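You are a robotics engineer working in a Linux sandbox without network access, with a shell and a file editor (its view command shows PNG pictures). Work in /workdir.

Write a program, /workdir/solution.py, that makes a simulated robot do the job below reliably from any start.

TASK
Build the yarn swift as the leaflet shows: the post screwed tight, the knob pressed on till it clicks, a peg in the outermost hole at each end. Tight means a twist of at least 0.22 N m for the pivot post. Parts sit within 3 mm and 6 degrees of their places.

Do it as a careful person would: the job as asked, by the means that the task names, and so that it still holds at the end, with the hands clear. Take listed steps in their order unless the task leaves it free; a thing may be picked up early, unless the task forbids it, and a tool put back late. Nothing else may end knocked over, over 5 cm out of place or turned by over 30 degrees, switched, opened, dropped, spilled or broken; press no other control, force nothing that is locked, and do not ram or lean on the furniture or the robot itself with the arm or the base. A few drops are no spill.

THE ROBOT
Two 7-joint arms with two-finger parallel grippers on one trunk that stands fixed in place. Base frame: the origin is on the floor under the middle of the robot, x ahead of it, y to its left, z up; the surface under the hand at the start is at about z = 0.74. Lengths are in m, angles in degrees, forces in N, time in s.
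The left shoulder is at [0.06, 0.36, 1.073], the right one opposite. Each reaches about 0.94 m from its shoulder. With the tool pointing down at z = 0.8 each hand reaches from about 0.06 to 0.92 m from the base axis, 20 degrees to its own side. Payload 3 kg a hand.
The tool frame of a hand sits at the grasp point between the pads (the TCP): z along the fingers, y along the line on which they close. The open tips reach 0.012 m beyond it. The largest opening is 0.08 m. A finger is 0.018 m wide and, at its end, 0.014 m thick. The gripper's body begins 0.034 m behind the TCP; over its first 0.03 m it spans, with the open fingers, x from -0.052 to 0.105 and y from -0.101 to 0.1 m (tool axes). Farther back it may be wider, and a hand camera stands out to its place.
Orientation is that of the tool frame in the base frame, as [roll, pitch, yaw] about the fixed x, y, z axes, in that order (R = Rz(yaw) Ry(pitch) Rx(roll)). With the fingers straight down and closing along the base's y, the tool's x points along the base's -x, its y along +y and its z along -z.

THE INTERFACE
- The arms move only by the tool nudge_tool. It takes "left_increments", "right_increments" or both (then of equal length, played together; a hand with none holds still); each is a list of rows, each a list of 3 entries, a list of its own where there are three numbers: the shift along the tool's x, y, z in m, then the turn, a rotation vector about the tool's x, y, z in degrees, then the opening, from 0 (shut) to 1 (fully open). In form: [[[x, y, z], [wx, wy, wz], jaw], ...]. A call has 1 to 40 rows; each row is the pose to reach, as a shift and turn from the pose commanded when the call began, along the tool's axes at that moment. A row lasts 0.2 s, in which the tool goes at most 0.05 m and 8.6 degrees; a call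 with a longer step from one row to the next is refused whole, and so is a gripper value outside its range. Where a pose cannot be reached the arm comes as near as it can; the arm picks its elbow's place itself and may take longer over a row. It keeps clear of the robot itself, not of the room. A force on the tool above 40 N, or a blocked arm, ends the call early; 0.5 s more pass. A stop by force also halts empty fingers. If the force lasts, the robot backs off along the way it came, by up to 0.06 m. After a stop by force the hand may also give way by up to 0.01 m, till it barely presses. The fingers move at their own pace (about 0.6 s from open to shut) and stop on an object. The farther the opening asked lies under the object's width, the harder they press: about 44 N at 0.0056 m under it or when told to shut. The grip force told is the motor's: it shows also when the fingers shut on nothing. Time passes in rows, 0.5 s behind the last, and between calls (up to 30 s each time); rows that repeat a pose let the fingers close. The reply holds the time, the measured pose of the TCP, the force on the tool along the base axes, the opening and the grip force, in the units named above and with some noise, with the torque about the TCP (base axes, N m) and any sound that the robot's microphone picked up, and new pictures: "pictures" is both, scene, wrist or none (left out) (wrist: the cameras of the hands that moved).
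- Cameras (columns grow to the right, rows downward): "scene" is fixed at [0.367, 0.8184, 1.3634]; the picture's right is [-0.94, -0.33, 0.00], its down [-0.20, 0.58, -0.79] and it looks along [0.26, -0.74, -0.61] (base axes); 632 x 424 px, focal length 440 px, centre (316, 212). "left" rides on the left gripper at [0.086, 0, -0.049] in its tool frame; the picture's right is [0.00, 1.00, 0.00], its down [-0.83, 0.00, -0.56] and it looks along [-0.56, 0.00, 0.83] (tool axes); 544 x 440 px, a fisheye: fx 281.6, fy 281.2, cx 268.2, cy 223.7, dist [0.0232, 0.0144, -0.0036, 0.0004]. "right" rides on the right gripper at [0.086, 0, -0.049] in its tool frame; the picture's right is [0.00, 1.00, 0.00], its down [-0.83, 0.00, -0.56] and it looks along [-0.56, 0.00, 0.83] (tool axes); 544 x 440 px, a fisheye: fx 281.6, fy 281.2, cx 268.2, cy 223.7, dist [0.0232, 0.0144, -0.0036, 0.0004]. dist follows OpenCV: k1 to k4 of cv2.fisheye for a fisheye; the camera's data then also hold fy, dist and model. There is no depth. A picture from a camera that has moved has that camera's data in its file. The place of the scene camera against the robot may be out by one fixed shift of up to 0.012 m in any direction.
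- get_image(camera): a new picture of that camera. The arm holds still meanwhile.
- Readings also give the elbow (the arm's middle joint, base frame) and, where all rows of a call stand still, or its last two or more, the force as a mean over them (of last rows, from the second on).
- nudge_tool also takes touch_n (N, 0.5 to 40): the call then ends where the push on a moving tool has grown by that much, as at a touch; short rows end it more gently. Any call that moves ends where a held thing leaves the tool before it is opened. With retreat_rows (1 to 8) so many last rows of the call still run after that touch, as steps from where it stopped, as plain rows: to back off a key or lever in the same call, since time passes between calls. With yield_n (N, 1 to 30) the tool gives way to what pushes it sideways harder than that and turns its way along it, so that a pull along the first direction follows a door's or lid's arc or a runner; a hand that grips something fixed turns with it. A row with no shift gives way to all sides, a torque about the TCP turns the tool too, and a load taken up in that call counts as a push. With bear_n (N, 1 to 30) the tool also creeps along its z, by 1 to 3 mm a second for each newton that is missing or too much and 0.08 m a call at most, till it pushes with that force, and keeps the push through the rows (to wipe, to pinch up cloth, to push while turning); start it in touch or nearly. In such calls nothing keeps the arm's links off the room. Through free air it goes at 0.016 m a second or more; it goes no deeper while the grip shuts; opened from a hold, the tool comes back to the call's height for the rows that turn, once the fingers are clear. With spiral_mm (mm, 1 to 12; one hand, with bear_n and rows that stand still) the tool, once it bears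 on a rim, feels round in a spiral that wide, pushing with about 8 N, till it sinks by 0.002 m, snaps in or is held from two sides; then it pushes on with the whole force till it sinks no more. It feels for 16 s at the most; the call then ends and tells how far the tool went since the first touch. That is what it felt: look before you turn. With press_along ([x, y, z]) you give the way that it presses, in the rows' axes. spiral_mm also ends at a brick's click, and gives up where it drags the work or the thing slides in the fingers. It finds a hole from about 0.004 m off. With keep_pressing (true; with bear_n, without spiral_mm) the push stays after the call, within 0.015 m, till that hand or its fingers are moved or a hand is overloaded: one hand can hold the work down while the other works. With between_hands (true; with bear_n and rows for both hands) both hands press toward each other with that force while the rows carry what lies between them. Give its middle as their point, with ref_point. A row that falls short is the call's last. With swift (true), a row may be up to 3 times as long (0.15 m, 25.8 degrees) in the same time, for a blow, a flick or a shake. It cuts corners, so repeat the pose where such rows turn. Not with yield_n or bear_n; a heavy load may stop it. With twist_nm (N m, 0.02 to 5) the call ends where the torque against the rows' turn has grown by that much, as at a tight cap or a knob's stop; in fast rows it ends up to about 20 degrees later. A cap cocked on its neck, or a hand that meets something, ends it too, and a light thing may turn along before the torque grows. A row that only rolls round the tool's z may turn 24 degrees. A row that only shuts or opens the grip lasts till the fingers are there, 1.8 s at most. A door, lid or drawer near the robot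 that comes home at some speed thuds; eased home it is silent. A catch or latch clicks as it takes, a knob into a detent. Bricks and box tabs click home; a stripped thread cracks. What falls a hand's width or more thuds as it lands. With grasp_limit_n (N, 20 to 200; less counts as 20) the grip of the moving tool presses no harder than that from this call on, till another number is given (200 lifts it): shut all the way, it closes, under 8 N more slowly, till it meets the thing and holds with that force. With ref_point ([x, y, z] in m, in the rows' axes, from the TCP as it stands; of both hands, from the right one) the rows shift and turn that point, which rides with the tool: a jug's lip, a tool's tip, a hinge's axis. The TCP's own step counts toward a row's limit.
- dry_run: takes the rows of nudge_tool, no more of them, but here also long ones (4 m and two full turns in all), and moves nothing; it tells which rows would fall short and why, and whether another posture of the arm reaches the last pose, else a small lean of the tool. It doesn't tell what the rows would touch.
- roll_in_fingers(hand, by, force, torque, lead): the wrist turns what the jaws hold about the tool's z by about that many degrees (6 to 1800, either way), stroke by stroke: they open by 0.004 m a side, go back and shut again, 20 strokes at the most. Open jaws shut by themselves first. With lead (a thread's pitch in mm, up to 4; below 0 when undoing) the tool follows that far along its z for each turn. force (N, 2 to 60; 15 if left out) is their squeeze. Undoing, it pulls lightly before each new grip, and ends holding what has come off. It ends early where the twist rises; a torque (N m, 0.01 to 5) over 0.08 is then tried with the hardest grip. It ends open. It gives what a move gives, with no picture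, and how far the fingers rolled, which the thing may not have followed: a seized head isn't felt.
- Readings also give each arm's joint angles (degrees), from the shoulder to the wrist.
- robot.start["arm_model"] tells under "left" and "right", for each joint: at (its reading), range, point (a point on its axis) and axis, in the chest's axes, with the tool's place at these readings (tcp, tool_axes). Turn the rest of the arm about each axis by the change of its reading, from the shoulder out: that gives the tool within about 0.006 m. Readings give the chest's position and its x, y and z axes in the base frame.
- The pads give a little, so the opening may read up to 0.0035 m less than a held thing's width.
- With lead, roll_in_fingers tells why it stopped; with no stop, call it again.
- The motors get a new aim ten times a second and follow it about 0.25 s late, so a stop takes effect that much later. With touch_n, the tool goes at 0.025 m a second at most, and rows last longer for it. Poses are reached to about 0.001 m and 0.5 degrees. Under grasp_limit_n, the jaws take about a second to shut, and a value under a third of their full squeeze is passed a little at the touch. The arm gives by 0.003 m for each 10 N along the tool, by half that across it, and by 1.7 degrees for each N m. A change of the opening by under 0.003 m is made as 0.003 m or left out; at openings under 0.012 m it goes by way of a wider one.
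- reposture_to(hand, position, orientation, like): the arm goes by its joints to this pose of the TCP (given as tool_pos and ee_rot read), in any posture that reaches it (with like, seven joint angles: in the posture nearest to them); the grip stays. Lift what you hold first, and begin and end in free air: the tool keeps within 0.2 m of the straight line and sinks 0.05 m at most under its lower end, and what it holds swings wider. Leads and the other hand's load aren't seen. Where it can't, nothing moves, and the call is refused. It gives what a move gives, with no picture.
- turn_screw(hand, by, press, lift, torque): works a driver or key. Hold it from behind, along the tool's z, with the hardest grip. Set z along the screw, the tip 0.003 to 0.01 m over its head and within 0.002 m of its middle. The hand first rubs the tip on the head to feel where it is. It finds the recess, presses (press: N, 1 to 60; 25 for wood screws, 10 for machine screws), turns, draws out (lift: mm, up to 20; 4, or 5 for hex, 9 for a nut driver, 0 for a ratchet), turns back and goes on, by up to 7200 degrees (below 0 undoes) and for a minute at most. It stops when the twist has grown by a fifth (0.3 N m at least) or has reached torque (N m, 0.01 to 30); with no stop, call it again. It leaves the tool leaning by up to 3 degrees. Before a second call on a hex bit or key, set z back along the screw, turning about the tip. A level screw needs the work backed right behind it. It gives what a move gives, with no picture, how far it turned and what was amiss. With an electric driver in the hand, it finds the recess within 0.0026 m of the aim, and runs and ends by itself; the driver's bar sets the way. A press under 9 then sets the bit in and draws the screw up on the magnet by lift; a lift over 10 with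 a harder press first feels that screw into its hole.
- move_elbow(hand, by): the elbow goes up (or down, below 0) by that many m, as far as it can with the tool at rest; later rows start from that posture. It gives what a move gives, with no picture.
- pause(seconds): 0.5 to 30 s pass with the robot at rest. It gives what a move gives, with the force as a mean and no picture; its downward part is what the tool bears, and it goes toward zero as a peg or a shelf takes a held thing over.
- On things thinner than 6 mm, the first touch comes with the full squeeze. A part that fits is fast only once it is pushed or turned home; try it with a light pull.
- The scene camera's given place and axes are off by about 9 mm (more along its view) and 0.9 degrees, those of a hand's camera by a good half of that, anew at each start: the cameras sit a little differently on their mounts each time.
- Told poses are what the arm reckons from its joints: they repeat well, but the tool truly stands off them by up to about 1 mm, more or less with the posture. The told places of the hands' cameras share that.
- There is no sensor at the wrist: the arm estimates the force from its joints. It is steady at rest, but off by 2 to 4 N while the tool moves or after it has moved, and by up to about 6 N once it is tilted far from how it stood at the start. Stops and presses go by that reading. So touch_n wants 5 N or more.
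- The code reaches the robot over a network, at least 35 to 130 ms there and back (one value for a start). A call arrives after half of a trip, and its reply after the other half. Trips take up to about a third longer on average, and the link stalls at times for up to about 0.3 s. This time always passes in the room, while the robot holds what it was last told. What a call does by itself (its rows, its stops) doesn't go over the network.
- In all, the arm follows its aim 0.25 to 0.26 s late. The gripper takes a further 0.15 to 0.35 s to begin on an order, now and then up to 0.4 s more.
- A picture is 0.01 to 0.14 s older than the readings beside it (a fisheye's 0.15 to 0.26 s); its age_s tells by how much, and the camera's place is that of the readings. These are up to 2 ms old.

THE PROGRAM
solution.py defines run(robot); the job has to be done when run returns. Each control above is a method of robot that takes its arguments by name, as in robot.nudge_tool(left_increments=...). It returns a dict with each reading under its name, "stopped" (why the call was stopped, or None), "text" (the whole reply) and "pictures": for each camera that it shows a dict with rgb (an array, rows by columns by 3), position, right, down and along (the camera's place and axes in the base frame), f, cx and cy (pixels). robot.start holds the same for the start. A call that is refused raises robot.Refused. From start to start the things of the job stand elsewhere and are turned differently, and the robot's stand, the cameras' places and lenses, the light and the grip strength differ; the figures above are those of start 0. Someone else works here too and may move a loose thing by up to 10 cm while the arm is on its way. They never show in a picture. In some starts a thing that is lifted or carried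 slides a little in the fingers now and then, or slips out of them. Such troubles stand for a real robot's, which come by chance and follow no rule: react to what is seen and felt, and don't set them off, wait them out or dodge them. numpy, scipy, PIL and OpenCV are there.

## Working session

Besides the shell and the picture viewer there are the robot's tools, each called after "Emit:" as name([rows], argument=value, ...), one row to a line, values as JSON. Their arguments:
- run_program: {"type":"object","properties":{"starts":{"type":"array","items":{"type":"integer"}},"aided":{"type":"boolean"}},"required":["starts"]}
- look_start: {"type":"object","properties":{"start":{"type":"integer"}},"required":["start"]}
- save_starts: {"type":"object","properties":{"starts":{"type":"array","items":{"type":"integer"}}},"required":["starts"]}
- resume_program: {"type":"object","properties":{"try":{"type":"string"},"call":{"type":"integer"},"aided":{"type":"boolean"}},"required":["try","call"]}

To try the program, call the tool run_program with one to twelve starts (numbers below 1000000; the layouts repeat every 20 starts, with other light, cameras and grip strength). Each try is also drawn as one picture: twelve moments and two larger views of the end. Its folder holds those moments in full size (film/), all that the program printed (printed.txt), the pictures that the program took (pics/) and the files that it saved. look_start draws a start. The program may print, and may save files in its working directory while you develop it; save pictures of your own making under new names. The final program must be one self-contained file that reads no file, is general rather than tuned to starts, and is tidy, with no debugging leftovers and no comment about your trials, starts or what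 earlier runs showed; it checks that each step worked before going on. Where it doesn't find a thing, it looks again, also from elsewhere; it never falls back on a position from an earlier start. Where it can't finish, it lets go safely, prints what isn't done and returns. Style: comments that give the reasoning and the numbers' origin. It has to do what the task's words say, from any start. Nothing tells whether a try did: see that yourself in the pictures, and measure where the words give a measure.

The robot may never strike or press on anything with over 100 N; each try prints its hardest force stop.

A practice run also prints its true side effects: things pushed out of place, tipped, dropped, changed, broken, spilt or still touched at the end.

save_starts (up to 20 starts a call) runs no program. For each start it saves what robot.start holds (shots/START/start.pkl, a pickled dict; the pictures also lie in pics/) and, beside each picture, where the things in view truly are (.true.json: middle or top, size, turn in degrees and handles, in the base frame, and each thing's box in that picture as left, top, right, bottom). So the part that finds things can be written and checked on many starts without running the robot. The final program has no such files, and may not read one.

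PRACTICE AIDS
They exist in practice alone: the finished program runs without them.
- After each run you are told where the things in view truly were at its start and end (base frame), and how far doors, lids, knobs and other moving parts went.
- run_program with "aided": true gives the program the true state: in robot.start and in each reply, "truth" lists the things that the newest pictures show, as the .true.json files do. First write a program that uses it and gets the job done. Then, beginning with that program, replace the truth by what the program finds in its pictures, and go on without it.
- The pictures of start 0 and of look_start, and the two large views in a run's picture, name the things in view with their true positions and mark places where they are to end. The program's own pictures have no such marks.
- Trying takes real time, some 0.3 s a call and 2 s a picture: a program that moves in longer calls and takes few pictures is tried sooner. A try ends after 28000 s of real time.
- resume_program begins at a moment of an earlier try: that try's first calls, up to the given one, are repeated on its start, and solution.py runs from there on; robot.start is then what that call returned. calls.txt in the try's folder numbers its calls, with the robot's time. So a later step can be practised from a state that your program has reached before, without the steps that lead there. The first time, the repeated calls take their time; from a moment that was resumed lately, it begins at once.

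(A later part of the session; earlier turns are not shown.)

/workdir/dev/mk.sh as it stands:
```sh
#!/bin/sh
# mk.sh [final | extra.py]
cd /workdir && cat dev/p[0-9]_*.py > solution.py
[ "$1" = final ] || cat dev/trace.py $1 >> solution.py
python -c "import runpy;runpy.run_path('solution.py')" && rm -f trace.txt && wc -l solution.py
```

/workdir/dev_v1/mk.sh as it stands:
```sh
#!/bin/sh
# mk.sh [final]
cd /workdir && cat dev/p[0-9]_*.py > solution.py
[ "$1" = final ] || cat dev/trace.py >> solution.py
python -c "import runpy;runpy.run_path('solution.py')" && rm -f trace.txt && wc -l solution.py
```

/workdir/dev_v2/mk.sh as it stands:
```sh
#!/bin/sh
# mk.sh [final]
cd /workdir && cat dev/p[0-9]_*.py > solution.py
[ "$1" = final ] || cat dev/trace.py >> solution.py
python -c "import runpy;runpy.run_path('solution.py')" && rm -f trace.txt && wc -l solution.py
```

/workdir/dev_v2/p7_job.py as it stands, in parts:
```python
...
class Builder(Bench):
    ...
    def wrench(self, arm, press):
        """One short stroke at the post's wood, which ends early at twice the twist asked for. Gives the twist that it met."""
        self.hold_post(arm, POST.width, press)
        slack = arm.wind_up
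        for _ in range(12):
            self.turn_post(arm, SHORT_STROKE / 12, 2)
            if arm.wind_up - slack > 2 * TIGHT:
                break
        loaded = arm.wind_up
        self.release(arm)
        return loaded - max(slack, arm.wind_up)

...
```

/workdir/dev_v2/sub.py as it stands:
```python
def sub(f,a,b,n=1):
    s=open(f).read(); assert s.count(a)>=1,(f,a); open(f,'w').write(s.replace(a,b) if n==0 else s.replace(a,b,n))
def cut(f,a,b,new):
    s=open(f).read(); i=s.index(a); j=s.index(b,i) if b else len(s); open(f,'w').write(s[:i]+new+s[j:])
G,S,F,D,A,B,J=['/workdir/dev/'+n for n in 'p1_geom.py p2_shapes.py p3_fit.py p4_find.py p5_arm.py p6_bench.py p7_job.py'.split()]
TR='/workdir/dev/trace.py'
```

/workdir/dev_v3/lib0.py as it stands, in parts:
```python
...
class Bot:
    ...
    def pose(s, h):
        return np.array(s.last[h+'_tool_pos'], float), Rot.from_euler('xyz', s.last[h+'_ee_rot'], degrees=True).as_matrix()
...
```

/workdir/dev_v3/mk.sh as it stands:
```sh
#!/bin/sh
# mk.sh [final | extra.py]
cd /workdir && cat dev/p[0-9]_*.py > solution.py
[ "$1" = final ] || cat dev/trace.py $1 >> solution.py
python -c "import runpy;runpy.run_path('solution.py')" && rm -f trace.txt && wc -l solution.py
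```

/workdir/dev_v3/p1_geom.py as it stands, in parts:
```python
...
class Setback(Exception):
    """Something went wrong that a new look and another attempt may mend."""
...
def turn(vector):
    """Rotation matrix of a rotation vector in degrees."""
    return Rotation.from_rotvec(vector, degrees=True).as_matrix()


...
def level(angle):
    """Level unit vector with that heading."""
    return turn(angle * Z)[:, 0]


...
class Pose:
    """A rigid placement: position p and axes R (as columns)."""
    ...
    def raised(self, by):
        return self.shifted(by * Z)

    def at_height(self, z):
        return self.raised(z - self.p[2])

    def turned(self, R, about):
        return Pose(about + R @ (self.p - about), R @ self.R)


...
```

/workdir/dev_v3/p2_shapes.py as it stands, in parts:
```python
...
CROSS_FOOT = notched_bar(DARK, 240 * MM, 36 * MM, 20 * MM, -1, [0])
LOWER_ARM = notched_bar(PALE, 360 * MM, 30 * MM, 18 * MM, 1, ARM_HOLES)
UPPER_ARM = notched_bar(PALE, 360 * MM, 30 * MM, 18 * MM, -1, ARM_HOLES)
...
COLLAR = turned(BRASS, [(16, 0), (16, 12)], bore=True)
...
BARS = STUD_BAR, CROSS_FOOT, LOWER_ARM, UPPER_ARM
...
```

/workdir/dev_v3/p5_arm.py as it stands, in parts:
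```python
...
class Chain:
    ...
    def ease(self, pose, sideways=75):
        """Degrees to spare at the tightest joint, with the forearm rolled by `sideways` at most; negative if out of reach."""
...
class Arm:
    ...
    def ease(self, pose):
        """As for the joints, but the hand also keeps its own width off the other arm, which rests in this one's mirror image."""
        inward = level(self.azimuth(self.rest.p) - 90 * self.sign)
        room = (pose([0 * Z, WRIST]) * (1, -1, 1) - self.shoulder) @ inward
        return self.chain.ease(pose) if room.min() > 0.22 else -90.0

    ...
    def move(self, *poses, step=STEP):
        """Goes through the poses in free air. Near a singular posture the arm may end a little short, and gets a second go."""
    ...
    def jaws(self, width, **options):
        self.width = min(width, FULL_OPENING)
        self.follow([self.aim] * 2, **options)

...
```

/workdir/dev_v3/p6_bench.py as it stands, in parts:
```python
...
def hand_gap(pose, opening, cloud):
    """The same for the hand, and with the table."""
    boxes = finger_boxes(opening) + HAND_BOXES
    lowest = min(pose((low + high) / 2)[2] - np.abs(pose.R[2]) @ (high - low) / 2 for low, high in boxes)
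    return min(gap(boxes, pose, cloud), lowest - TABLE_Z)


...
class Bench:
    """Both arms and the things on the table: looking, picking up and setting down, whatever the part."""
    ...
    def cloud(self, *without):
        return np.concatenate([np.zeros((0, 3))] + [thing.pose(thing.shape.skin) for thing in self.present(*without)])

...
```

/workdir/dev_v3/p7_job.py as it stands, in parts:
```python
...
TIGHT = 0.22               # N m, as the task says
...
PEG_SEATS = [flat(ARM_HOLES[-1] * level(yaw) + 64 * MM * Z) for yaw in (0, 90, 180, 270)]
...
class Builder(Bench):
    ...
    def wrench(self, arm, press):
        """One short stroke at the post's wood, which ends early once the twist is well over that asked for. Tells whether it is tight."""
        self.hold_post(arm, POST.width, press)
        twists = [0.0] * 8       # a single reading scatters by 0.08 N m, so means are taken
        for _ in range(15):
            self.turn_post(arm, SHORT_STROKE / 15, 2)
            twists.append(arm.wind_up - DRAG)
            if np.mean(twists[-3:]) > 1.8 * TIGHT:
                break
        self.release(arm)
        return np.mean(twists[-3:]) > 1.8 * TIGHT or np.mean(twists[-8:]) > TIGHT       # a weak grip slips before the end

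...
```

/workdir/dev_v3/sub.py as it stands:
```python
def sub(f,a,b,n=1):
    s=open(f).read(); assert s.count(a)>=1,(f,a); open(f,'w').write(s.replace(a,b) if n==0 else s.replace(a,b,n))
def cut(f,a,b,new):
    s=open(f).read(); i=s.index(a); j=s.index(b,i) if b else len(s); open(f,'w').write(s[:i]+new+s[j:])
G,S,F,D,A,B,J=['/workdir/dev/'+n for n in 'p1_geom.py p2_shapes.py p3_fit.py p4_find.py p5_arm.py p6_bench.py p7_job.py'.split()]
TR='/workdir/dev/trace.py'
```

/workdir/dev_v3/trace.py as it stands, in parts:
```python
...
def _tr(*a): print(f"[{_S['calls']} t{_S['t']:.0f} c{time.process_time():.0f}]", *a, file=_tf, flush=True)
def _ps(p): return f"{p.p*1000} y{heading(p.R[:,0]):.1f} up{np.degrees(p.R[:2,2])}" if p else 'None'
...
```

View /workdir/runs/031_start86/film.png

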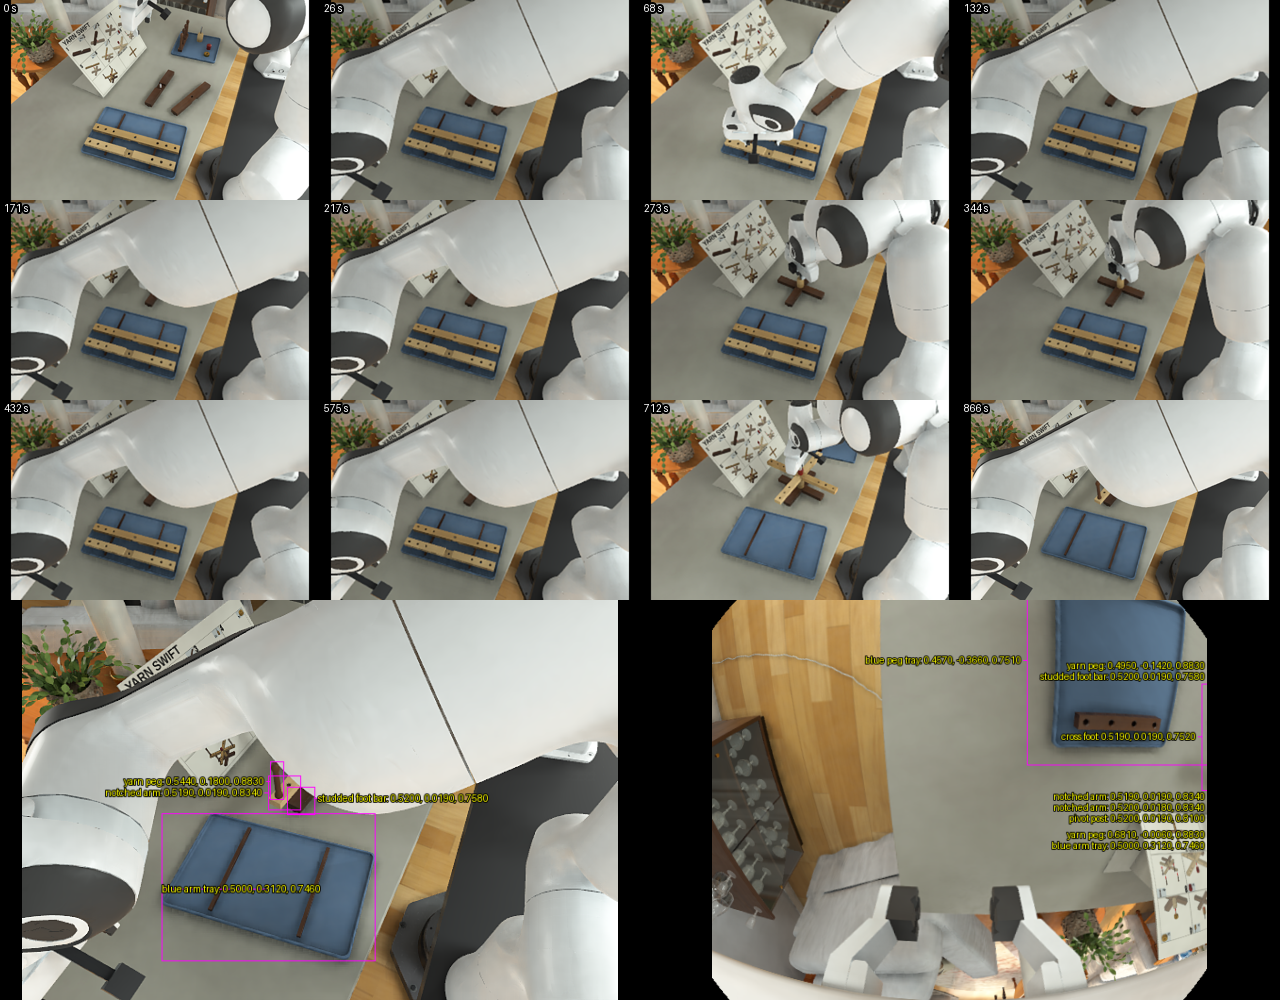

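```bash
cd /workdir && python - <<'E'
exec(open('dev/sub.py').read())
sub(J,'1.8 * TIGHT','2 * TIGHT',0)
sub(J,"which ends early once the twist is well over that asked for. Tells","which ends early at twice the twist asked for. Tells")
E
cat > dev/inject2.py <<'E'

# ---- dev: tip bars and the collar out of the hand on purpose, once each, to practise the recovery
_rng = np.random.default_rng(); _pick = Bench.pick; _todo = {CROSS_FOOT: 1, [LOWER_ARM, UPPER_ARM][_rng.integers(2)]: 1, COLLAR: int(_rng.integers(2))}
def _pick_drop(self, part, goal):
    arm = _pick(self, part, goal)
    if _todo.get(part.shape):
        _todo[part.shape] = 0
        up = arm.aim.at_height(.93 if part.shape in BARS else .9)
        if part.shape in BARS:
            ways = [up.turned(turn(s * a * part.pose.R[:, 0]), up.p) for a in (105, 90, 75) for s in (1, -1)]
            ways = [w for w in ways if arm.chain.ease(w, 150) > 5 and arm.chain.ease(w.at_height(.885), 150) > 5 and hand_gap(w.at_height(.885), .06, self.cloud(part)) > .005]
        else: ways = [up.turned(turn(40 * level(_rng.uniform(0, 360))), up.p)]
        if ways:
            arm.move(up); arm.move(ways[0]); arm.move(ways[0].at_height(.885))
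            _tr('INJECT', part.name, _ps(part.pose)); arm.held = None; arm.jaws(.08); arm.move(arm.aim @ Pose(-.05 * Z)); arm.move(arm.aim.raised(.06)); arm.move(up)
            raise Setback('dropped on purpose')
    return arm
Bench.pick = _pick_drop
Builder.add_peg = lambda s: [s.built.__setitem__(p, PEG_SEATS[0]) for p in s.pegs]
Builder.look_over = lambda s: setattr(s, 'approved', True)
E
dev/mk.sh dev/inject2.py
```

```text
1753 solution.py
```

Emit:
run_program(starts=[100,101,102,103,105,106,109,110,111,112], aided=true)

```text
start 100: the program ran to its end; ended at 984 s after 439 calls; force stops 0; side effects: none; picture: runs/032_start100/film.png
truly, at the start (base frame, m): studded foot bar middle [0.704, 0.068, 0.758], turned -109.0 degrees; cross foot middle [0.64, 0.278, 0.76], turned -25.0 degrees; bearing collar middle [0.507, -0.187, 0.751], turned -97.0 degrees; notched arm middle [0.726, 0.469, 0.762], turned -8.0 degrees; notched arm middle [0.717, 0.402, 0.762], turned -8.0 degrees; yarn peg middle [0.657, -0.199, 0.803], turned -97.0 degrees; yarn peg middle [0.651, -0.243, 0.803], turned -97.0 degrees; yarn peg middle [0.645, -0.288, 0.803], turned -97.0 degrees; yarn peg middle [0.639, -0.332, 0.803], turned -97.0 degrees; pivot post middle [0.556, -0.314, 0.792], turned -97.0 degrees; axle knob middle [0.499, -0.246, 0.76], turned -97.0 degrees; blue peg tray middle [0.569, -0.255, 0.751], turned -97.0 degrees; blue arm tray middle [0.716, 0.398, 0.746], turned -98.0 degrees
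truly, at the end (base frame, m): studded foot bar middle [0.644, 0.053, 0.758], turned -110.0 degrees; cross foot middle [0.644, 0.053, 0.752], turned -20.0 degrees; bearing collar middle [0.645, 0.053, 0.819], turned -90.0 degrees; notched arm middle [0.726, 0.469, 0.762], turned -8.0 degrees; notched arm middle [0.725, 0.419, 0.762], turned -9.0 degrees; yarn peg middle [0.657, -0.199, 0.803], turned -97.0 degrees; yarn peg middle [0.651, -0.243, 0.803], turned -97.0 degrees; yarn peg middle [0.645, -0.288, 0.803], turned -97.0 degrees; yarn peg middle [0.639, -0.332, 0.803], turned -97.0 degrees; pivot post middle [0.644, 0.053, 0.81], turned -99.0 degrees; axle knob middle [0.499, -0.246, 0.76], turned -97.0 degrees; blue arm tray middle [0.716, 0.398, 0.746], turned -98.0 degrees
[83] crossing the foot bars: dropped on purpose
[262] putting on the collar: the right hand did not get to its place (stopped in row 6 (right hand): the held thing left the tool; the commanded pose is now the measured one)
[314] putting on the lower arm: no hand can get at the lower arm
[337] putting on the lower arm: no hand can get at the lower arm
[362] putting on the lower arm: no hand can get at the lower arm
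[385] putting on the lower arm: no hand can get at the lower arm
[410] putting on the lower arm: no hand can get at the lower arm
[435] putting on the lower arm: no hand can get at the lower arm
[439] Not done: putting on the lower arm; putting on the upper arm; putting on the knob; pressing the knob on; putting in a peg; putting in a peg; putting in a peg; putting in a peg; looking the swift over

start 101: the program ran to its end; ended at 906 s after 420 calls; force stops 0; side effects: none; picture: runs/032_start101/film.png
truly, at the start (base frame, m): studded foot bar middle [0.606, -0.039, 0.758], turned -125.0 degrees; cross foot middle [0.577, 0.173, 0.751], turned -19.0 degrees; bearing collar middle [0.434, -0.272, 0.751], turned -103.0 degrees; notched arm middle [0.754, 0.429, 0.749], turned -13.0 degrees; notched arm middle [0.678, 0.31, 0.762], turned -13.0 degrees; yarn peg middle [0.582, -0.298, 0.803], turned -103.0 degrees; yarn peg middle [0.572, -0.341, 0.803], turned -103.0 degrees; yarn peg middle [0.562, -0.385, 0.803], turned -103.0 degrees; yarn peg middle [0.552, -0.429, 0.803], turned -103.0 degrees; pivot post middle [0.471, -0.403, 0.792], turned -103.0 degrees; axle knob middle [0.421, -0.33, 0.76], turned -103.0 degrees; blue peg tray middle [0.489, -0.346, 0.751], turned -103.0 degrees; blue arm tray middle [0.677, 0.306, 0.746], turned -103.0 degrees
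truly, at the end (base frame, m): studded foot bar middle [0.604, -0.041, 0.758], turned -127.0 degrees; cross foot middle [0.605, -0.041, 0.752], turned 143.0 degrees; bearing collar middle [0.605, -0.041, 0.819], turned -109.0 degrees; notched arm middle [0.604, -0.041, 0.834], turned -126.0 degrees; notched arm middle [0.604, -0.041, 0.834], turned -36.0 degrees; yarn peg middle [0.582, -0.298, 0.803], turned -103.0 degrees; yarn peg middle [0.572, -0.341, 0.803], turned -103.0 degrees; yarn peg middle [0.562, -0.385, 0.803], turned -103.0 degrees; yarn peg middle [0.552, -0.429, 0.803], turned -103.0 degrees; pivot post middle [0.604, -0.041, 0.81], turned -120.0 degrees; axle knob middle [0.604, -0.041, 0.86], turned -109.0 degrees; blue peg tray middle [0.489, -0.346, 0.751], turned -103.0 degrees
[62] crossing the foot bars: dropped on purpose
[302] putting on the lower arm: dropped on purpose
[420] The swift is built.

start 102: the program ran to its end; ended at 907 s after 398 calls; force stops 0; side effects: none; picture: runs/032_start102/film.png
truly, at the start (base frame, m): studded foot bar middle [0.583, 0.006, 0.758], turned -111.0 degrees; cross foot middle [0.458, 0.194, 0.759], turned -93.0 degrees; bearing collar middle [0.414, -0.24, 0.751], turned -74.0 degrees; notched arm middle [0.592, 0.493, 0.749], turned -6.0 degrees; notched arm middle [0.562, 0.337, 0.762], turned -6.0 degrees; yarn peg middle [0.556, -0.191, 0.803], turned -74.0 degrees; yarn peg middle [0.569, -0.234, 0.803], turned -74.0 degrees; yarn peg middle [0.581, -0.277, 0.803], turned -74.0 degrees; yarn peg middle [0.594, -0.321, 0.803], turned -74.0 degrees; pivot post middle [0.51, -0.337, 0.792], turned -74.0 degrees; axle knob middle [0.431, -0.298, 0.76], turned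 -74.0 degrees; blue peg tray middle [0.498, -0.278, 0.751], turned -74.0 degrees; blue arm tray middle [0.562, 0.333, 0.746], turned -96.0 degrees; yarn swift leaflet middle [0.919, 0.003, 0.873], turned -90.0 degrees
truly, at the end (base frame, m): studded foot bar middle [0.568, 0.02, 0.758], turned -113.0 degrees; cross foot middle [0.568, 0.02, 0.752], turned 157.0 degrees; bearing collar middle [0.395, -0.21, 0.761], turned 130.0 degrees; notched arm middle [0.592, 0.493, 0.749], turned -6.0 degrees; notched arm middle [0.562, 0.337, 0.762], turned -6.0 degrees; yarn peg middle [0.556, -0.191, 0.803], turned -74.0 degrees; yarn peg middle [0.569, -0.234, 0.803], turned -74.0 degrees; yarn peg middle [0.581, -0.277, 0.803], turned -74.0 degrees; yarn peg middle [0.594, -0.321, 0.803], turned -74.0 degrees; pivot post middle [0.568, 0.02, 0.81], turned -77.0 degrees; axle knob middle [0.431, -0.298, 0.76], turned -74.0 degrees; blue arm tray middle [0.562, 0.333, 0.746], turned -96.0 degrees
[84] crossing the foot bars: dropped on purpose
[278] putting on the collar: dropped on purpose
[301] putting on the collar: no hand can get at the collar
[324] putting on the collar: no hand can get at the collar
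[348] putting on the collar: no hand can get at the collar
[372] putting on the collar: no hand can get at the collar
[396] putting on the collar: no hand can get at the collar
[398] Not done: putting on the collar; putting on the lower arm; putting on the upper arm; putting on the knob; pressing the knob on; putting in a peg; putting in a peg; putting in a peg; putting in a peg; looking the swift over

start 103: the program ran to its end; ended at 567 s after 251 calls; force stops 0; side effects: none; picture: runs/032_start103/film.png
truly, at the start (base frame, m): studded foot bar middle [0.526, -0.093, 0.758], turned -87.0 degrees; cross foot middle [0.688, 0.007, 0.759], turned 99.0 degrees; bearing collar middle [0.384, -0.412, 0.751], turned -83.0 degrees; notched arm middle [0.613, 0.271, 0.762], turned -15.0 degrees; notched arm middle [0.599, 0.173, 0.762], turned -9.0 degrees; yarn peg middle [0.532, -0.386, 0.803], turned -83.0 degrees; yarn peg middle [0.537, -0.431, 0.803], turned -83.0 degrees; yarn peg middle [0.543, -0.475, 0.803], turned -83.0 degrees; yarn peg middle [0.549, -0.52, 0.803], turned -83.0 degrees; pivot post middle [0.463, -0.523, 0.792], turned -83.0 degrees; axle knob middle [0.391, -0.472, 0.76], turned -83.0 degrees; blue peg tray middle [0.461, -0.463, 0.751], turned -83.0 degrees; blue arm tray middle [0.598, 0.169, 0.746], turned -99.0 degrees; yarn swift leaflet middle [0.907, -0.163, 0.873], turned -90.0 degrees
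truly, at the end (base frame, m): studded foot bar middle [0.525, -0.094, 0.758], turned -88.0 degrees; cross foot middle [0.525, -0.094, 0.752], turned -178.0 degrees; bearing collar middle [0.364, -0.421, 0.751], turned -104.0 degrees; notched arm middle [0.613, 0.271, 0.762], turned -15.0 degrees; notched arm middle [0.599, 0.173, 0.762], turned -9.0 degrees; yarn peg middle [0.532, -0.386, 0.803], turned -83.0 degrees; yarn peg middle [0.537, -0.431, 0.803], turned -83.0 degrees; yarn peg middle [0.543, -0.475, 0.803], turned -83.0 degrees; yarn peg middle [0.549, -0.52, 0.803], turned -83.0 degrees; pivot post middle [0.525, -0.094, 0.81], turned -87.0 degrees; axle knob middle [0.391, -0.472, 0.76], turned -83.0 degrees; blue peg tray middle [0.461, -0.463, 0.751], turned -83.0 degrees
[63] crossing the foot bars: dropped on purpose
[239] putting on the collar: the right hand did not get to its place (out of reach)
[241] putting on the collar: the right hand did not get to its place (out of reach)
[243] putting on the collar: the right hand did not get to its place (out of reach)
[245] putting on the collar: the right hand did not get to its place (out of reach)
[247] putting on the collar: the right hand did not get to its place (out of reach)
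[249] putting on the collar: the right hand did not get to its place (out of reach)
[251] clearing the hands: the right hand did not get to its place (out of reach)
[251] Not done: putting on the collar; putting on the lower arm; putting on the upper arm; putting on the knob; pressing the knob on; putting in a peg; putting in a peg; putting in a peg; putting in a peg; looking the swift over

start 105: the program ran to its end; ended at 767 s after 374 calls; force stops 0; side effects: none; picture: runs/032_start105/film.png
truly, at the start (base frame, m): studded foot bar middle [0.568, -0.068, 0.758], turned -110.0 degrees; cross foot middle [0.527, 0.163, 0.751], turned -20.0 degrees; bearing collar middle [0.429, -0.306, 0.751], turned -105.0 degrees; notched arm middle [0.709, 0.375, 0.762], turned -17.0 degrees; notched arm middle [0.689, 0.31, 0.762], turned -17.0 degrees; yarn peg middle [0.576, -0.338, 0.803], turned -105.0 degrees; yarn peg middle [0.564, -0.382, 0.803], turned -105.0 degrees; yarn peg middle [0.552, -0.425, 0.803], turned -105.0 degrees; yarn peg middle [0.541, -0.469, 0.803], turned -105.0 degrees; pivot post middle [0.46, -0.439, 0.792], turned -105.0 degrees; axle knob middle [0.413, -0.364, 0.76], turned -105.0 degrees; blue peg tray middle [0.481, -0.383, 0.751], turned -105.0 degrees; blue arm tray middle [0.687, 0.306, 0.746], turned -107.0 degrees
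truly, at the end (base frame, m): studded foot bar middle [0.566, -0.067, 0.758], turned -112.0 degrees; cross foot middle [0.566, -0.067, 0.752], turned -21.0 degrees; bearing collar middle [0.565, -0.068, 0.819], turned -111.0 degrees; notched arm middle [0.565, -0.067, 0.834], turned -112.0 degrees; notched arm middle [0.565, -0.067, 0.834], turned -21.0 degrees; yarn peg middle [0.576, -0.338, 0.803], turned -105.0 degrees; yarn peg middle [0.564, -0.382, 0.803], turned -105.0 degrees; yarn peg middle [0.552, -0.425, 0.803], turned -105.0 degrees; yarn peg middle [0.541, -0.469, 0.803], turned -105.0 degrees; pivot post middle [0.566, -0.067, 0.81], turned -120.0 degrees; axle knob middle [0.566, -0.067, 0.86], turned -111.0 degrees; blue peg tray middle [0.481, -0.383, 0.751], turned -105.0 degrees
[64] crossing the foot bars: dropped on purpose
[296] putting on the upper arm: the left hand did not get to its place (out of reach)
[374] The swift is built.

start 106: the program ran to its end; ended at 978 s after 473 calls; force stops 0; side effects: none; picture: runs/032_start106/film.png
truly, at the start (base frame, m): studded foot bar middle [0.52, 0.018, 0.758], turned -94.0 degrees; cross foot middle [0.36, 0.021, 0.751], turned 68.0 degrees; bearing collar middle [0.383, -0.312, 0.751], turned -85.0 degrees; notched arm middle [0.492, 0.383, 0.762], turned 7.0 degrees; notched arm middle [0.5, 0.316, 0.762], turned 7.0 degrees; yarn peg middle [0.531, -0.291, 0.803], turned -85.0 degrees; yarn peg middle [0.535, -0.336, 0.803], turned -85.0 degrees; yarn peg middle [0.539, -0.381, 0.803], turned -85.0 degrees; yarn peg middle [0.543, -0.426, 0.803], turned -85.0 degrees; pivot post middle [0.458, -0.426, 0.792], turned -85.0 degrees; axle knob middle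 [0.388, -0.372, 0.76], turned -85.0 degrees; blue peg tray middle [0.458, -0.366, 0.751], turned -85.0 degrees; blue arm tray middle [0.5, 0.312, 0.746], turned -83.0 degrees; yarn swift leaflet middle [0.827, -0.036, 0.873], turned -93.0 degrees
truly, at the end (base frame, m): studded foot bar middle [0.518, 0.02, 0.758], turned -96.0 degrees; cross foot middle [0.518, 0.02, 0.752], turned -6.0 degrees; notched arm middle [0.518, 0.02, 0.834], turned -96.0 degrees; notched arm middle [0.518, 0.02, 0.834], turned -7.0 degrees; yarn peg middle [0.531, -0.291, 0.803], turned -85.0 degrees; yarn peg middle [0.535, -0.336, 0.803], turned -85.0 degrees; yarn peg middle [0.539, -0.381, 0.803], turned -85.0 degrees; yarn peg middle [0.543, -0.426, 0.803], turned -85.0 degrees; pivot post middle [0.518, 0.02, 0.81], turned -98.0 degrees; axle knob middle [0.518, 0.02, 0.86], turned -91.0 degrees; blue peg tray middle [0.458, -0.366, 0.751], turned -85.0 degrees; blue arm tray middle [0.5, 0.312, 0.746], turned -83.0 degrees
[65] crossing the foot bars: dropped on purpose
[313] putting on the upper arm: dropped on purpose
[383] putting on the upper arm: the upper arm cannot be put on as it is held
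[473] The swift is built.

start 109: the program ran to its end; ended at 915 s after 408 calls; force stops 0; side effects: none; picture: runs/032_start109/film.png
truly, at the start (base frame, m): studded foot bar middle [0.479, 0.105, 0.758], turned -101.0 degrees; cross foot middle [0.458, 0.303, 0.764], turned -159.0 degrees; bearing collar middle [0.419, -0.184, 0.751], turned -75.0 degrees; notched arm middle [0.431, 0.525, 0.749], turned -164.0 degrees; notched arm middle [0.449, 0.396, 0.762], turned 15.0 degrees; yarn peg middle [0.562, -0.139, 0.803], turned -75.0 degrees; yarn peg middle [0.573, -0.182, 0.803], turned -75.0 degrees; yarn peg middle [0.585, -0.226, 0.803], turned -75.0 degrees; yarn peg middle [0.596, -0.269, 0.803], turned -75.0 degrees; pivot post middle [0.512, -0.284, 0.792], turned -75.0 degrees; axle knob middle [0.434, -0.242, 0.76], turned -75.0 degrees; blue peg tray middle [0.502, -0.224, 0.751], turned -75.0 degrees; blue arm tray middle [0.45, 0.392, 0.746], turned -75.0 degrees; yarn swift leaflet middle [0.832, 0.134, 0.873], turned -79.0 degrees
truly, at the end (base frame, m): studded foot bar middle [0.472, 0.095, 0.758], turned -106.0 degrees; cross foot middle [0.472, 0.095, 0.752], turned -17.0 degrees; bearing collar middle [0.391, -0.155, 0.751], turned -78.0 degrees; notched arm middle [0.431, 0.525, 0.749], turned -164.0 degrees; notched arm middle [0.449, 0.396, 0.762], turned 15.0 degrees; yarn peg middle [0.562, -0.138, 0.803], turned -75.0 degrees; yarn peg middle [0.573, -0.182, 0.803], turned -76.0 degrees; yarn peg middle [0.584, -0.226, 0.803], turned -76.0 degrees; yarn peg middle [0.596, -0.269, 0.803], turned -76.0 degrees; pivot post middle [0.472, 0.095, 0.81], turned 165.0 degrees; axle knob middle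 [0.434, -0.242, 0.76], turned -75.0 degrees; blue arm tray middle [0.45, 0.392, 0.746], turned -75.0 degrees
[63] crossing the foot bars: dropped on purpose
[125] standing the post on the stud: the right hand did not get to its place (stopped in row 5 (right hand): the held thing left the tool; the commanded pose is now the measured one)
[314] putting on the collar: dropped on purpose
[335] putting on the collar: no hand can get at the collar
[353] putting on the collar: no hand can get at the collar
[371] putting on the collar: no hand can get at the collar
[389] putting on the collar: no hand can get at the collar
[407] putting on the collar: no hand can get at the collar
[408] Not done: putting on the collar; putting on the lower arm; putting on the upper arm; putting on the knob; pressing the knob on; putting in a peg; putting in a peg; putting in a peg; putting in a peg; looking the swift over

start 110: the program ran to its end; ended at 744 s after 354 calls; force stops 0; side effects: none; picture: runs/032_start110/film.png
truly, at the start (base frame, m): studded foot bar middle [0.734, 0.08, 0.758], turned -106.0 degrees; cross foot middle [0.68, 0.186, 0.758], turned -101.0 degrees; bearing collar middle [0.559, -0.191, 0.751], turned -117.0 degrees; notched arm middle [0.857, 0.333, 0.762], turned -10.0 degrees; notched arm middle [0.819, 0.398, 0.762], turned -7.0 degrees; yarn peg middle [0.696, -0.252, 0.803], turned -117.0 degrees; yarn peg middle [0.676, -0.292, 0.803], turned -117.0 degrees; yarn peg middle [0.656, -0.332, 0.803], turned -117.0 degrees; yarn peg middle [0.636, -0.372, 0.803], turned -117.0 degrees; pivot post middle [0.563, -0.327, 0.792], turned -117.0 degrees; axle knob middle [0.532, -0.244, 0.76], turned -117.0 degrees;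 blue peg tray middle [0.595, -0.276, 0.751], turned -117.0 degrees
truly, at the end (base frame, m): studded foot bar middle [0.67, -0.009, 0.758], turned -143.0 degrees; cross foot middle [0.67, -0.009, 0.752], turned 127.0 degrees; bearing collar middle [0.671, -0.009, 0.819], turned -113.0 degrees; notched arm middle [0.67, -0.01, 0.834], turned 37.0 degrees; notched arm middle [0.67, -0.009, 0.834], turned -53.0 degrees; yarn peg middle [0.696, -0.252, 0.803], turned -117.0 degrees; yarn peg middle [0.676, -0.292, 0.803], turned -117.0 degrees; yarn peg middle [0.656, -0.332, 0.803], turned -117.0 degrees; yarn peg middle [0.636, -0.372, 0.803], turned -117.0 degrees; pivot post middle [0.67, -0.009, 0.81], turned -121.0 degrees; axle knob middle [0.67, -0.009, 0.86], turned -113.0 degrees
[255] putting on the lower arm: dropped on purpose
[354] The swift is built.

start 111: the program ran to its end; ended at 1145 s after 539 calls; force stops 0; side effects: none; picture: runs/032_start111/film.png
truly, at the start (base frame, m): studded foot bar middle [0.645, 0.054, 0.758], turned -121.0 degrees; cross foot middle [0.779, 0.078, 0.751], turned 66.0 degrees; bearing collar middle [0.496, -0.172, 0.751], turned -131.0 degrees; notched arm middle [0.761, 0.499, 0.749], turned -9.0 degrees; notched arm middle [0.695, 0.357, 0.762], turned -14.0 degrees; yarn peg middle [0.614, -0.264, 0.803], turned -131.0 degrees; yarn peg middle [0.585, -0.298, 0.803], turned -131.0 degrees; yarn peg middle [0.555, -0.332, 0.803], turned -131.0 degrees; yarn peg middle [0.526, -0.366, 0.803], turned -131.0 degrees; pivot post middle [0.467, -0.305, 0.792], turned -131.0 degrees; axle knob middle [0.457, -0.217, 0.76], turned -131.0 degrees; blue peg tray middle [0.51,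 -0.263, 0.751], turned -131.0 degrees; blue arm tray middle [0.694, 0.353, 0.746], turned -104.0 degrees; yarn swift leaflet middle [0.934, -0.081, 0.873], turned -97.0 degrees
truly, at the end (base frame, m): studded foot bar middle [0.639, 0.053, 0.758], turned -124.0 degrees; cross foot middle [0.639, 0.053, 0.752], turned 146.0 degrees; bearing collar middle [0.639, 0.053, 0.819], turned 55.0 degrees; notched arm middle [0.639, 0.052, 0.834], turned 56.0 degrees; notched arm middle [0.639, 0.052, 0.834], turned -34.0 degrees; yarn peg middle [0.614, -0.264, 0.803], turned -131.0 degrees; yarn peg middle [0.585, -0.298, 0.803], turned -131.0 degrees; yarn peg middle [0.555, -0.332, 0.803], turned -131.0 degrees; yarn peg middle [0.526, -0.366, 0.803], turned -131.0 degrees; pivot post middle [0.639, 0.053, 0.81], turned -144.0 degrees; axle knob middle [0.639, 0.053, 0.86], turned -132.0 degrees; blue arm tray middle [0.694, 0.353, 0.746], turned -104.0 degrees
[206] putting on the collar: dropped on purpose
[290] putting on the upper arm: the left hand did not get to its place (out of reach)
[308] putting on the lower arm: the lower arm was not found
[364] putting on the lower arm: the lower arm does not sit
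[419] putting on the lower arm: the lower arm does not sit
[539] The swift is built.

start 112: the program ran to its end; ended at 989 s after 441 calls; force stops 0; side effects: none; picture: runs/032_start112/film.png
truly, at the start (base frame, m): studded foot bar middle [0.552, 0.051, 0.758], turned -74.0 degrees; cross foot middle [0.666, 0.145, 0.751], turned -85.0 degrees; bearing collar middle [0.452, -0.244, 0.751], turned -62.0 degrees; notched arm middle [0.6, 0.555, 0.757], turned -20.0 degrees; notched arm middle [0.576, 0.406, 0.762], turned 0.0 degrees; yarn peg middle [0.581, -0.167, 0.803], turned -62.0 degrees; yarn peg middle [0.602, -0.206, 0.803], turned -62.0 degrees; yarn peg middle [0.623, -0.246, 0.803], turned -62.0 degrees; yarn peg middle [0.644, -0.286, 0.803], turned -62.0 degrees; pivot post middle [0.566, -0.319, 0.792], turned -62.0 degrees; axle knob middle [0.48, -0.297, 0.76], turned -62.0 degrees; blue peg tray middle [0.542, -0.264, 0.751], turned -62.0 degrees; blue arm tray middle [0.576, 0.402, 0.746], turned -90.0 degrees; yarn swift leaflet middle [0.918, 0.1, 0.873], turned -90.0 degrees
truly, at the end (base frame, m): studded foot bar middle [0.525, 0.048, 0.758], turned -76.0 degrees; cross foot middle [0.525, 0.048, 0.752], turned -165.0 degrees; bearing collar middle [0.434, -0.216, 0.761], turned 140.0 degrees; notched arm middle [0.6, 0.555, 0.757], turned -20.0 degrees; notched arm middle [0.576, 0.406, 0.762], turned 0.0 degrees; yarn peg middle [0.581, -0.167, 0.803], turned -62.0 degrees; yarn peg middle [0.602, -0.206, 0.803], turned -62.0 degrees; yarn peg middle [0.623, -0.246, 0.803], turned -62.0 degrees; yarn peg middle [0.644, -0.286, 0.803], turned -62.0 degrees; pivot post middle [0.525, 0.048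, 0.81], turned -101.0 degrees; axle knob middle [0.48, -0.297, 0.76], turned -62.0 degrees; blue arm tray middle [0.576, 0.402, 0.746], turned -90.0 degrees
[61] crossing the foot bars: the left hand did not get to its place (it fell short)
[64] crossing the foot bars: the left hand did not get to its place (out of reach)
[125] crossing the foot bars: the foot is not where it was
[322] putting on the collar: dropped on purpose
[345] putting on the collar: no hand can get at the collar
[368] putting on the collar: no hand can get at the collar
[391] putting on the collar: no hand can get at the collar
[415] putting on the collar: no hand can get at the collar
[439] putting on the collar: no hand can get at the collar
[441] Not done: putting on the collar; putting on the lower arm; putting on the upper arm; putting on the knob; pressing the knob on; putting in a peg; putting in a peg; putting in a peg; putting in a peg; looking the swift over
```

```bash
cd /workdir; for s in 103; do echo == $s; grep -v "^     " runs/032_start$s/trace.txt | tail -32 | cut -c1-230; done; for s in 100 102 109 112; do echo == $s; tail -22 runs/032_start$s/trace.txt | grep "COLLAR\|TRAY\|ARM " | cut -c1-200; done
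```

```text
== 103
[223 t519 c85] fit#23 post_rise<g [43, 44] 0.93 STUD_BAR [524.7 -94.6 762.6] y-88.2 up[ 0.  -0.2] 0.95 0.90
[223 t519 c85] fit#24 post_rise<g [43, 44] 0.99 POST [524.4 -94.5 762.9] y-88.2 up[0.2 0.4] 0.99
[223 t519 c85] post_rise 0.28
[223 t519 c86] choose_grip collar cost 2.4 right [ 0.  0. 15.] y-105.0 up[0. 0.] use 0
[224 t525 c86] hop right [ 540.5 -620.6 1060. ] j [-82.7   0.9  54.5 119.6  -0.9  60.  -27.7]
[227 t534 c87] hop right [ 383.5 -414.1  818. ] j [ -9.3   1.1  -0.4 168.4  -1.4  10.6 -80.5]
[228 t534 c87] fit#25 pick<_pick_drop [45] True COLLAR [ 383.5 -412.6  744.8] y-3.0 up[-0.  -0.3] 0.85
[230 t539 c87] reach_down err [ 0.3 -0.7 -0.9]
[231 t540 c87] grasp collar at [ 383.8 -413.4  758.9] y-107.8 up[-0.1 -0.3] opening 31.3 grip [-0.7  0.  14.1] y90.0 up[ 0.3 -0. ] j [ -8.6  16.6  -1.2 165.1  -2.5  -1.7 -79.5]
[235 t548 c87] INJECT collar [ 390.1 -419.3  873.9] y168.6 up[-26.4  25.4]
[236 t550 c87] nudge_tool ['heard: thud'] None
[239 t556 c87] nudge_tool ['right hand out of reach, approached as far as the arm can: row 7 (row 7: joint 5, 6 at its end (1 is at the shoulder); short by 0.008 m and 5.0 degrees)'] None
[239 t556 c87] PRINT putting on the collar: the right hand did not get to its place (out of reach)
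[240 t557 c87] nudge_tool ['right hand out of reach, approached as far as the arm can: row 1 (row 1: joint 5, 6 at its end (1 is at the shoulder); short by 0.006 m and 0.0 degrees)'] None
[241 t558 c87] nudge_tool ['right hand out of reach, approached as far as the arm can: row 1 (row 1: joint 5, 6 at its end (1 is at the shoulder); short by 0.018 m and 0.0 degrees)'] None
[241 t558 c87] PRINT putting on the collar: the right hand did not get to its place (out of reach)
[242 t559 c87] nudge_tool ['right hand out of reach, approached as far as the arm can: row 1 (row 1: joint 5, 6 at its end (1 is at the shoulder); short by 0.005 m and 0.0 degrees)'] None
[243 t560 c87] nudge_tool ['right hand out of reach, approached as far as the arm can: row 1 (row 1: joint 5, 6 at its end (1 is at the shoulder); short by 0.018 m and 0.0 degrees)'] None
[243 t560 c87] PRINT putting on the collar: the right hand did not get to its place (out of reach)
[244 t561 c87] nudge_tool ['right hand out of reach, approached as far as the arm can: row 1 (row 1: joint 5, 6 at its end (1 is at the shoulder); short by 0.007 m and 0.0 degrees)'] None
[245 t562 c87] nudge_tool ['right hand out of reach, approached as far as the arm can: row 1 (row 1: joint 5, 6 at its end (1 is at the shoulder); short by 0.018 m and 0.0 degrees)'] None
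[245 t562 c87] PRINT putting on the collar: the right hand did not get to its place (out of reach)
[246 t562 c87] nudge_tool ['right hand out of reach, approached as far as the arm can: row 1 (row 1: joint 5, 6 at its end (1 is at the shoulder); short by 0.005 m and 0.0 degrees)'] None
[247 t563 c87] nudge_tool ['right hand out of reach, approached as far as the arm can: row 1 (row 1: joint 5, 6 at its end (1 is at the shoulder); short by 0.017 m and 0.0 degrees)'] None
[247 t563 c87] PRINT putting on the collar: the right hand did not get to its place (out of reach)
[248 t564 c87] nudge_tool ['right hand out of reach, approached as far as the arm can: row 1 (row 1: joint 5, 6 at its end (1 is at the shoulder); short by 0.006 m and 0.0 degrees)'] None
[249 t565 c87] nudge_tool ['right hand out of reach, approached as far as the arm can: row 1 (row 1: joint 5, 6 at its end (1 is at the shoulder); short by 0.017 m and 0.0 degrees)'] None
[249 t565 c87] PRINT putting on the collar: the right hand did not get to its place (out of reach)
[250 t566 c87] nudge_tool ['right hand out of reach, approached as far as the arm can: row 2 (row 2: joint 5, 6 at its end (1 is at the shoulder); short by 0.013 m and 1.0 degrees)'] None
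[251 t567 c87] nudge_tool ['right hand out of reach, approached as far as the arm can: row 1 (row 1: joint 5, 6 at its end (1 is at the shoulder); short by 0.017 m and 0.0 degrees)'] None
[251 t567 c87] PRINT clearing the hands: the right hand did not get to its place (out of reach)
[251 t567 c87] PRINT Not done: putting on the collar; putting on the lower arm; putting on the upper arm; putting on the knob; pressing the knob on; putting in a peg; putting in a peg; putting in a peg; putting in a peg; looking t
== 100
     UPPER_ARM [725.4 418.8 771.3] y-8.8 up[0.2 0.4]
     LOWER_ARM [726.4 469.4 771.5] y-8.1 up[0.4 0.6]
     COLLAR [644.8  53.  813. ] y69.9 up[0. 0.]
     PEG_TRAY [ 569.7 -256.3  737.8] y-7.4 up[-0.  -0.2]
     ARM_TRAY [718.9 398.6 737.5] y-8.0 up[0.1 0.3]
[435 t972 c165] fit#46 settle<pick [112, 113] True LOWER_ARM [726.9 469.  770.7] y-8.1 up[-0.  -0.7] 0.98
== 102
     UPPER_ARM [561.9 338.4 771.6] y-6.0 up[ 0.  -0.4]
     LOWER_ARM [592.3 494.1 758.6] y-6.0 up[ 0.1 -0.1]
     COLLAR [ 400.3 -205.7  761.7] y124.7 up[-44.4 -36.2]
     PEG_TRAY [ 499.5 -279.7  738.3] y16.1 up[-0.  -0.2]
     ARM_TRAY [562.5 334.4 737.9] y-5.9 up[0.  0.8]
[396 t901 c142] fit#39 settle<pick [99, 100] True COLLAR [ 399.9 -205.7  761.5] y127.7 up[-44.1 -36.6] 0.94
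== 109
     UPPER_ARM [447.9 396.6 771.1] y14.9 up[-0.1  0.2]
     LOWER_ARM [430.5 525.8 758. ] y16.2 up[-0.9  2.9]
     COLLAR [ 391.1 -154.7  745.7] y-3.1 up[-0. -0.]
     PEG_TRAY [ 501.5 -224.5  738.4] y14.5 up[-0.1 -0.2]
     ARM_TRAY [448.9 393.3 739.1] y15.1 up[-0.2  0.4]
== 112
     UPPER_ARM [574.8 406.  772. ] y-0.5 up[0.1 1.1]
     LOWER_ARM [599.1 556.9 767.4] y-19.6 up[-0.1  5.9]
     COLLAR [ 437.  -211.3  760.4] y-34.2 up[-36.7 -44. ]
     PEG_TRAY [ 542.6 -264.7  738.1] y27.7 up[-0.  -0.1]
     ARM_TRAY [577.5 402.7 738.1] y-0.1 up[0.1 0.4]
[439 t983 c150] fit#45 settle<pick [110, 111] True COLLAR [ 437.5 -211.4  760.9] y-40.3 up[-36.6 -44. ] 0.98
```

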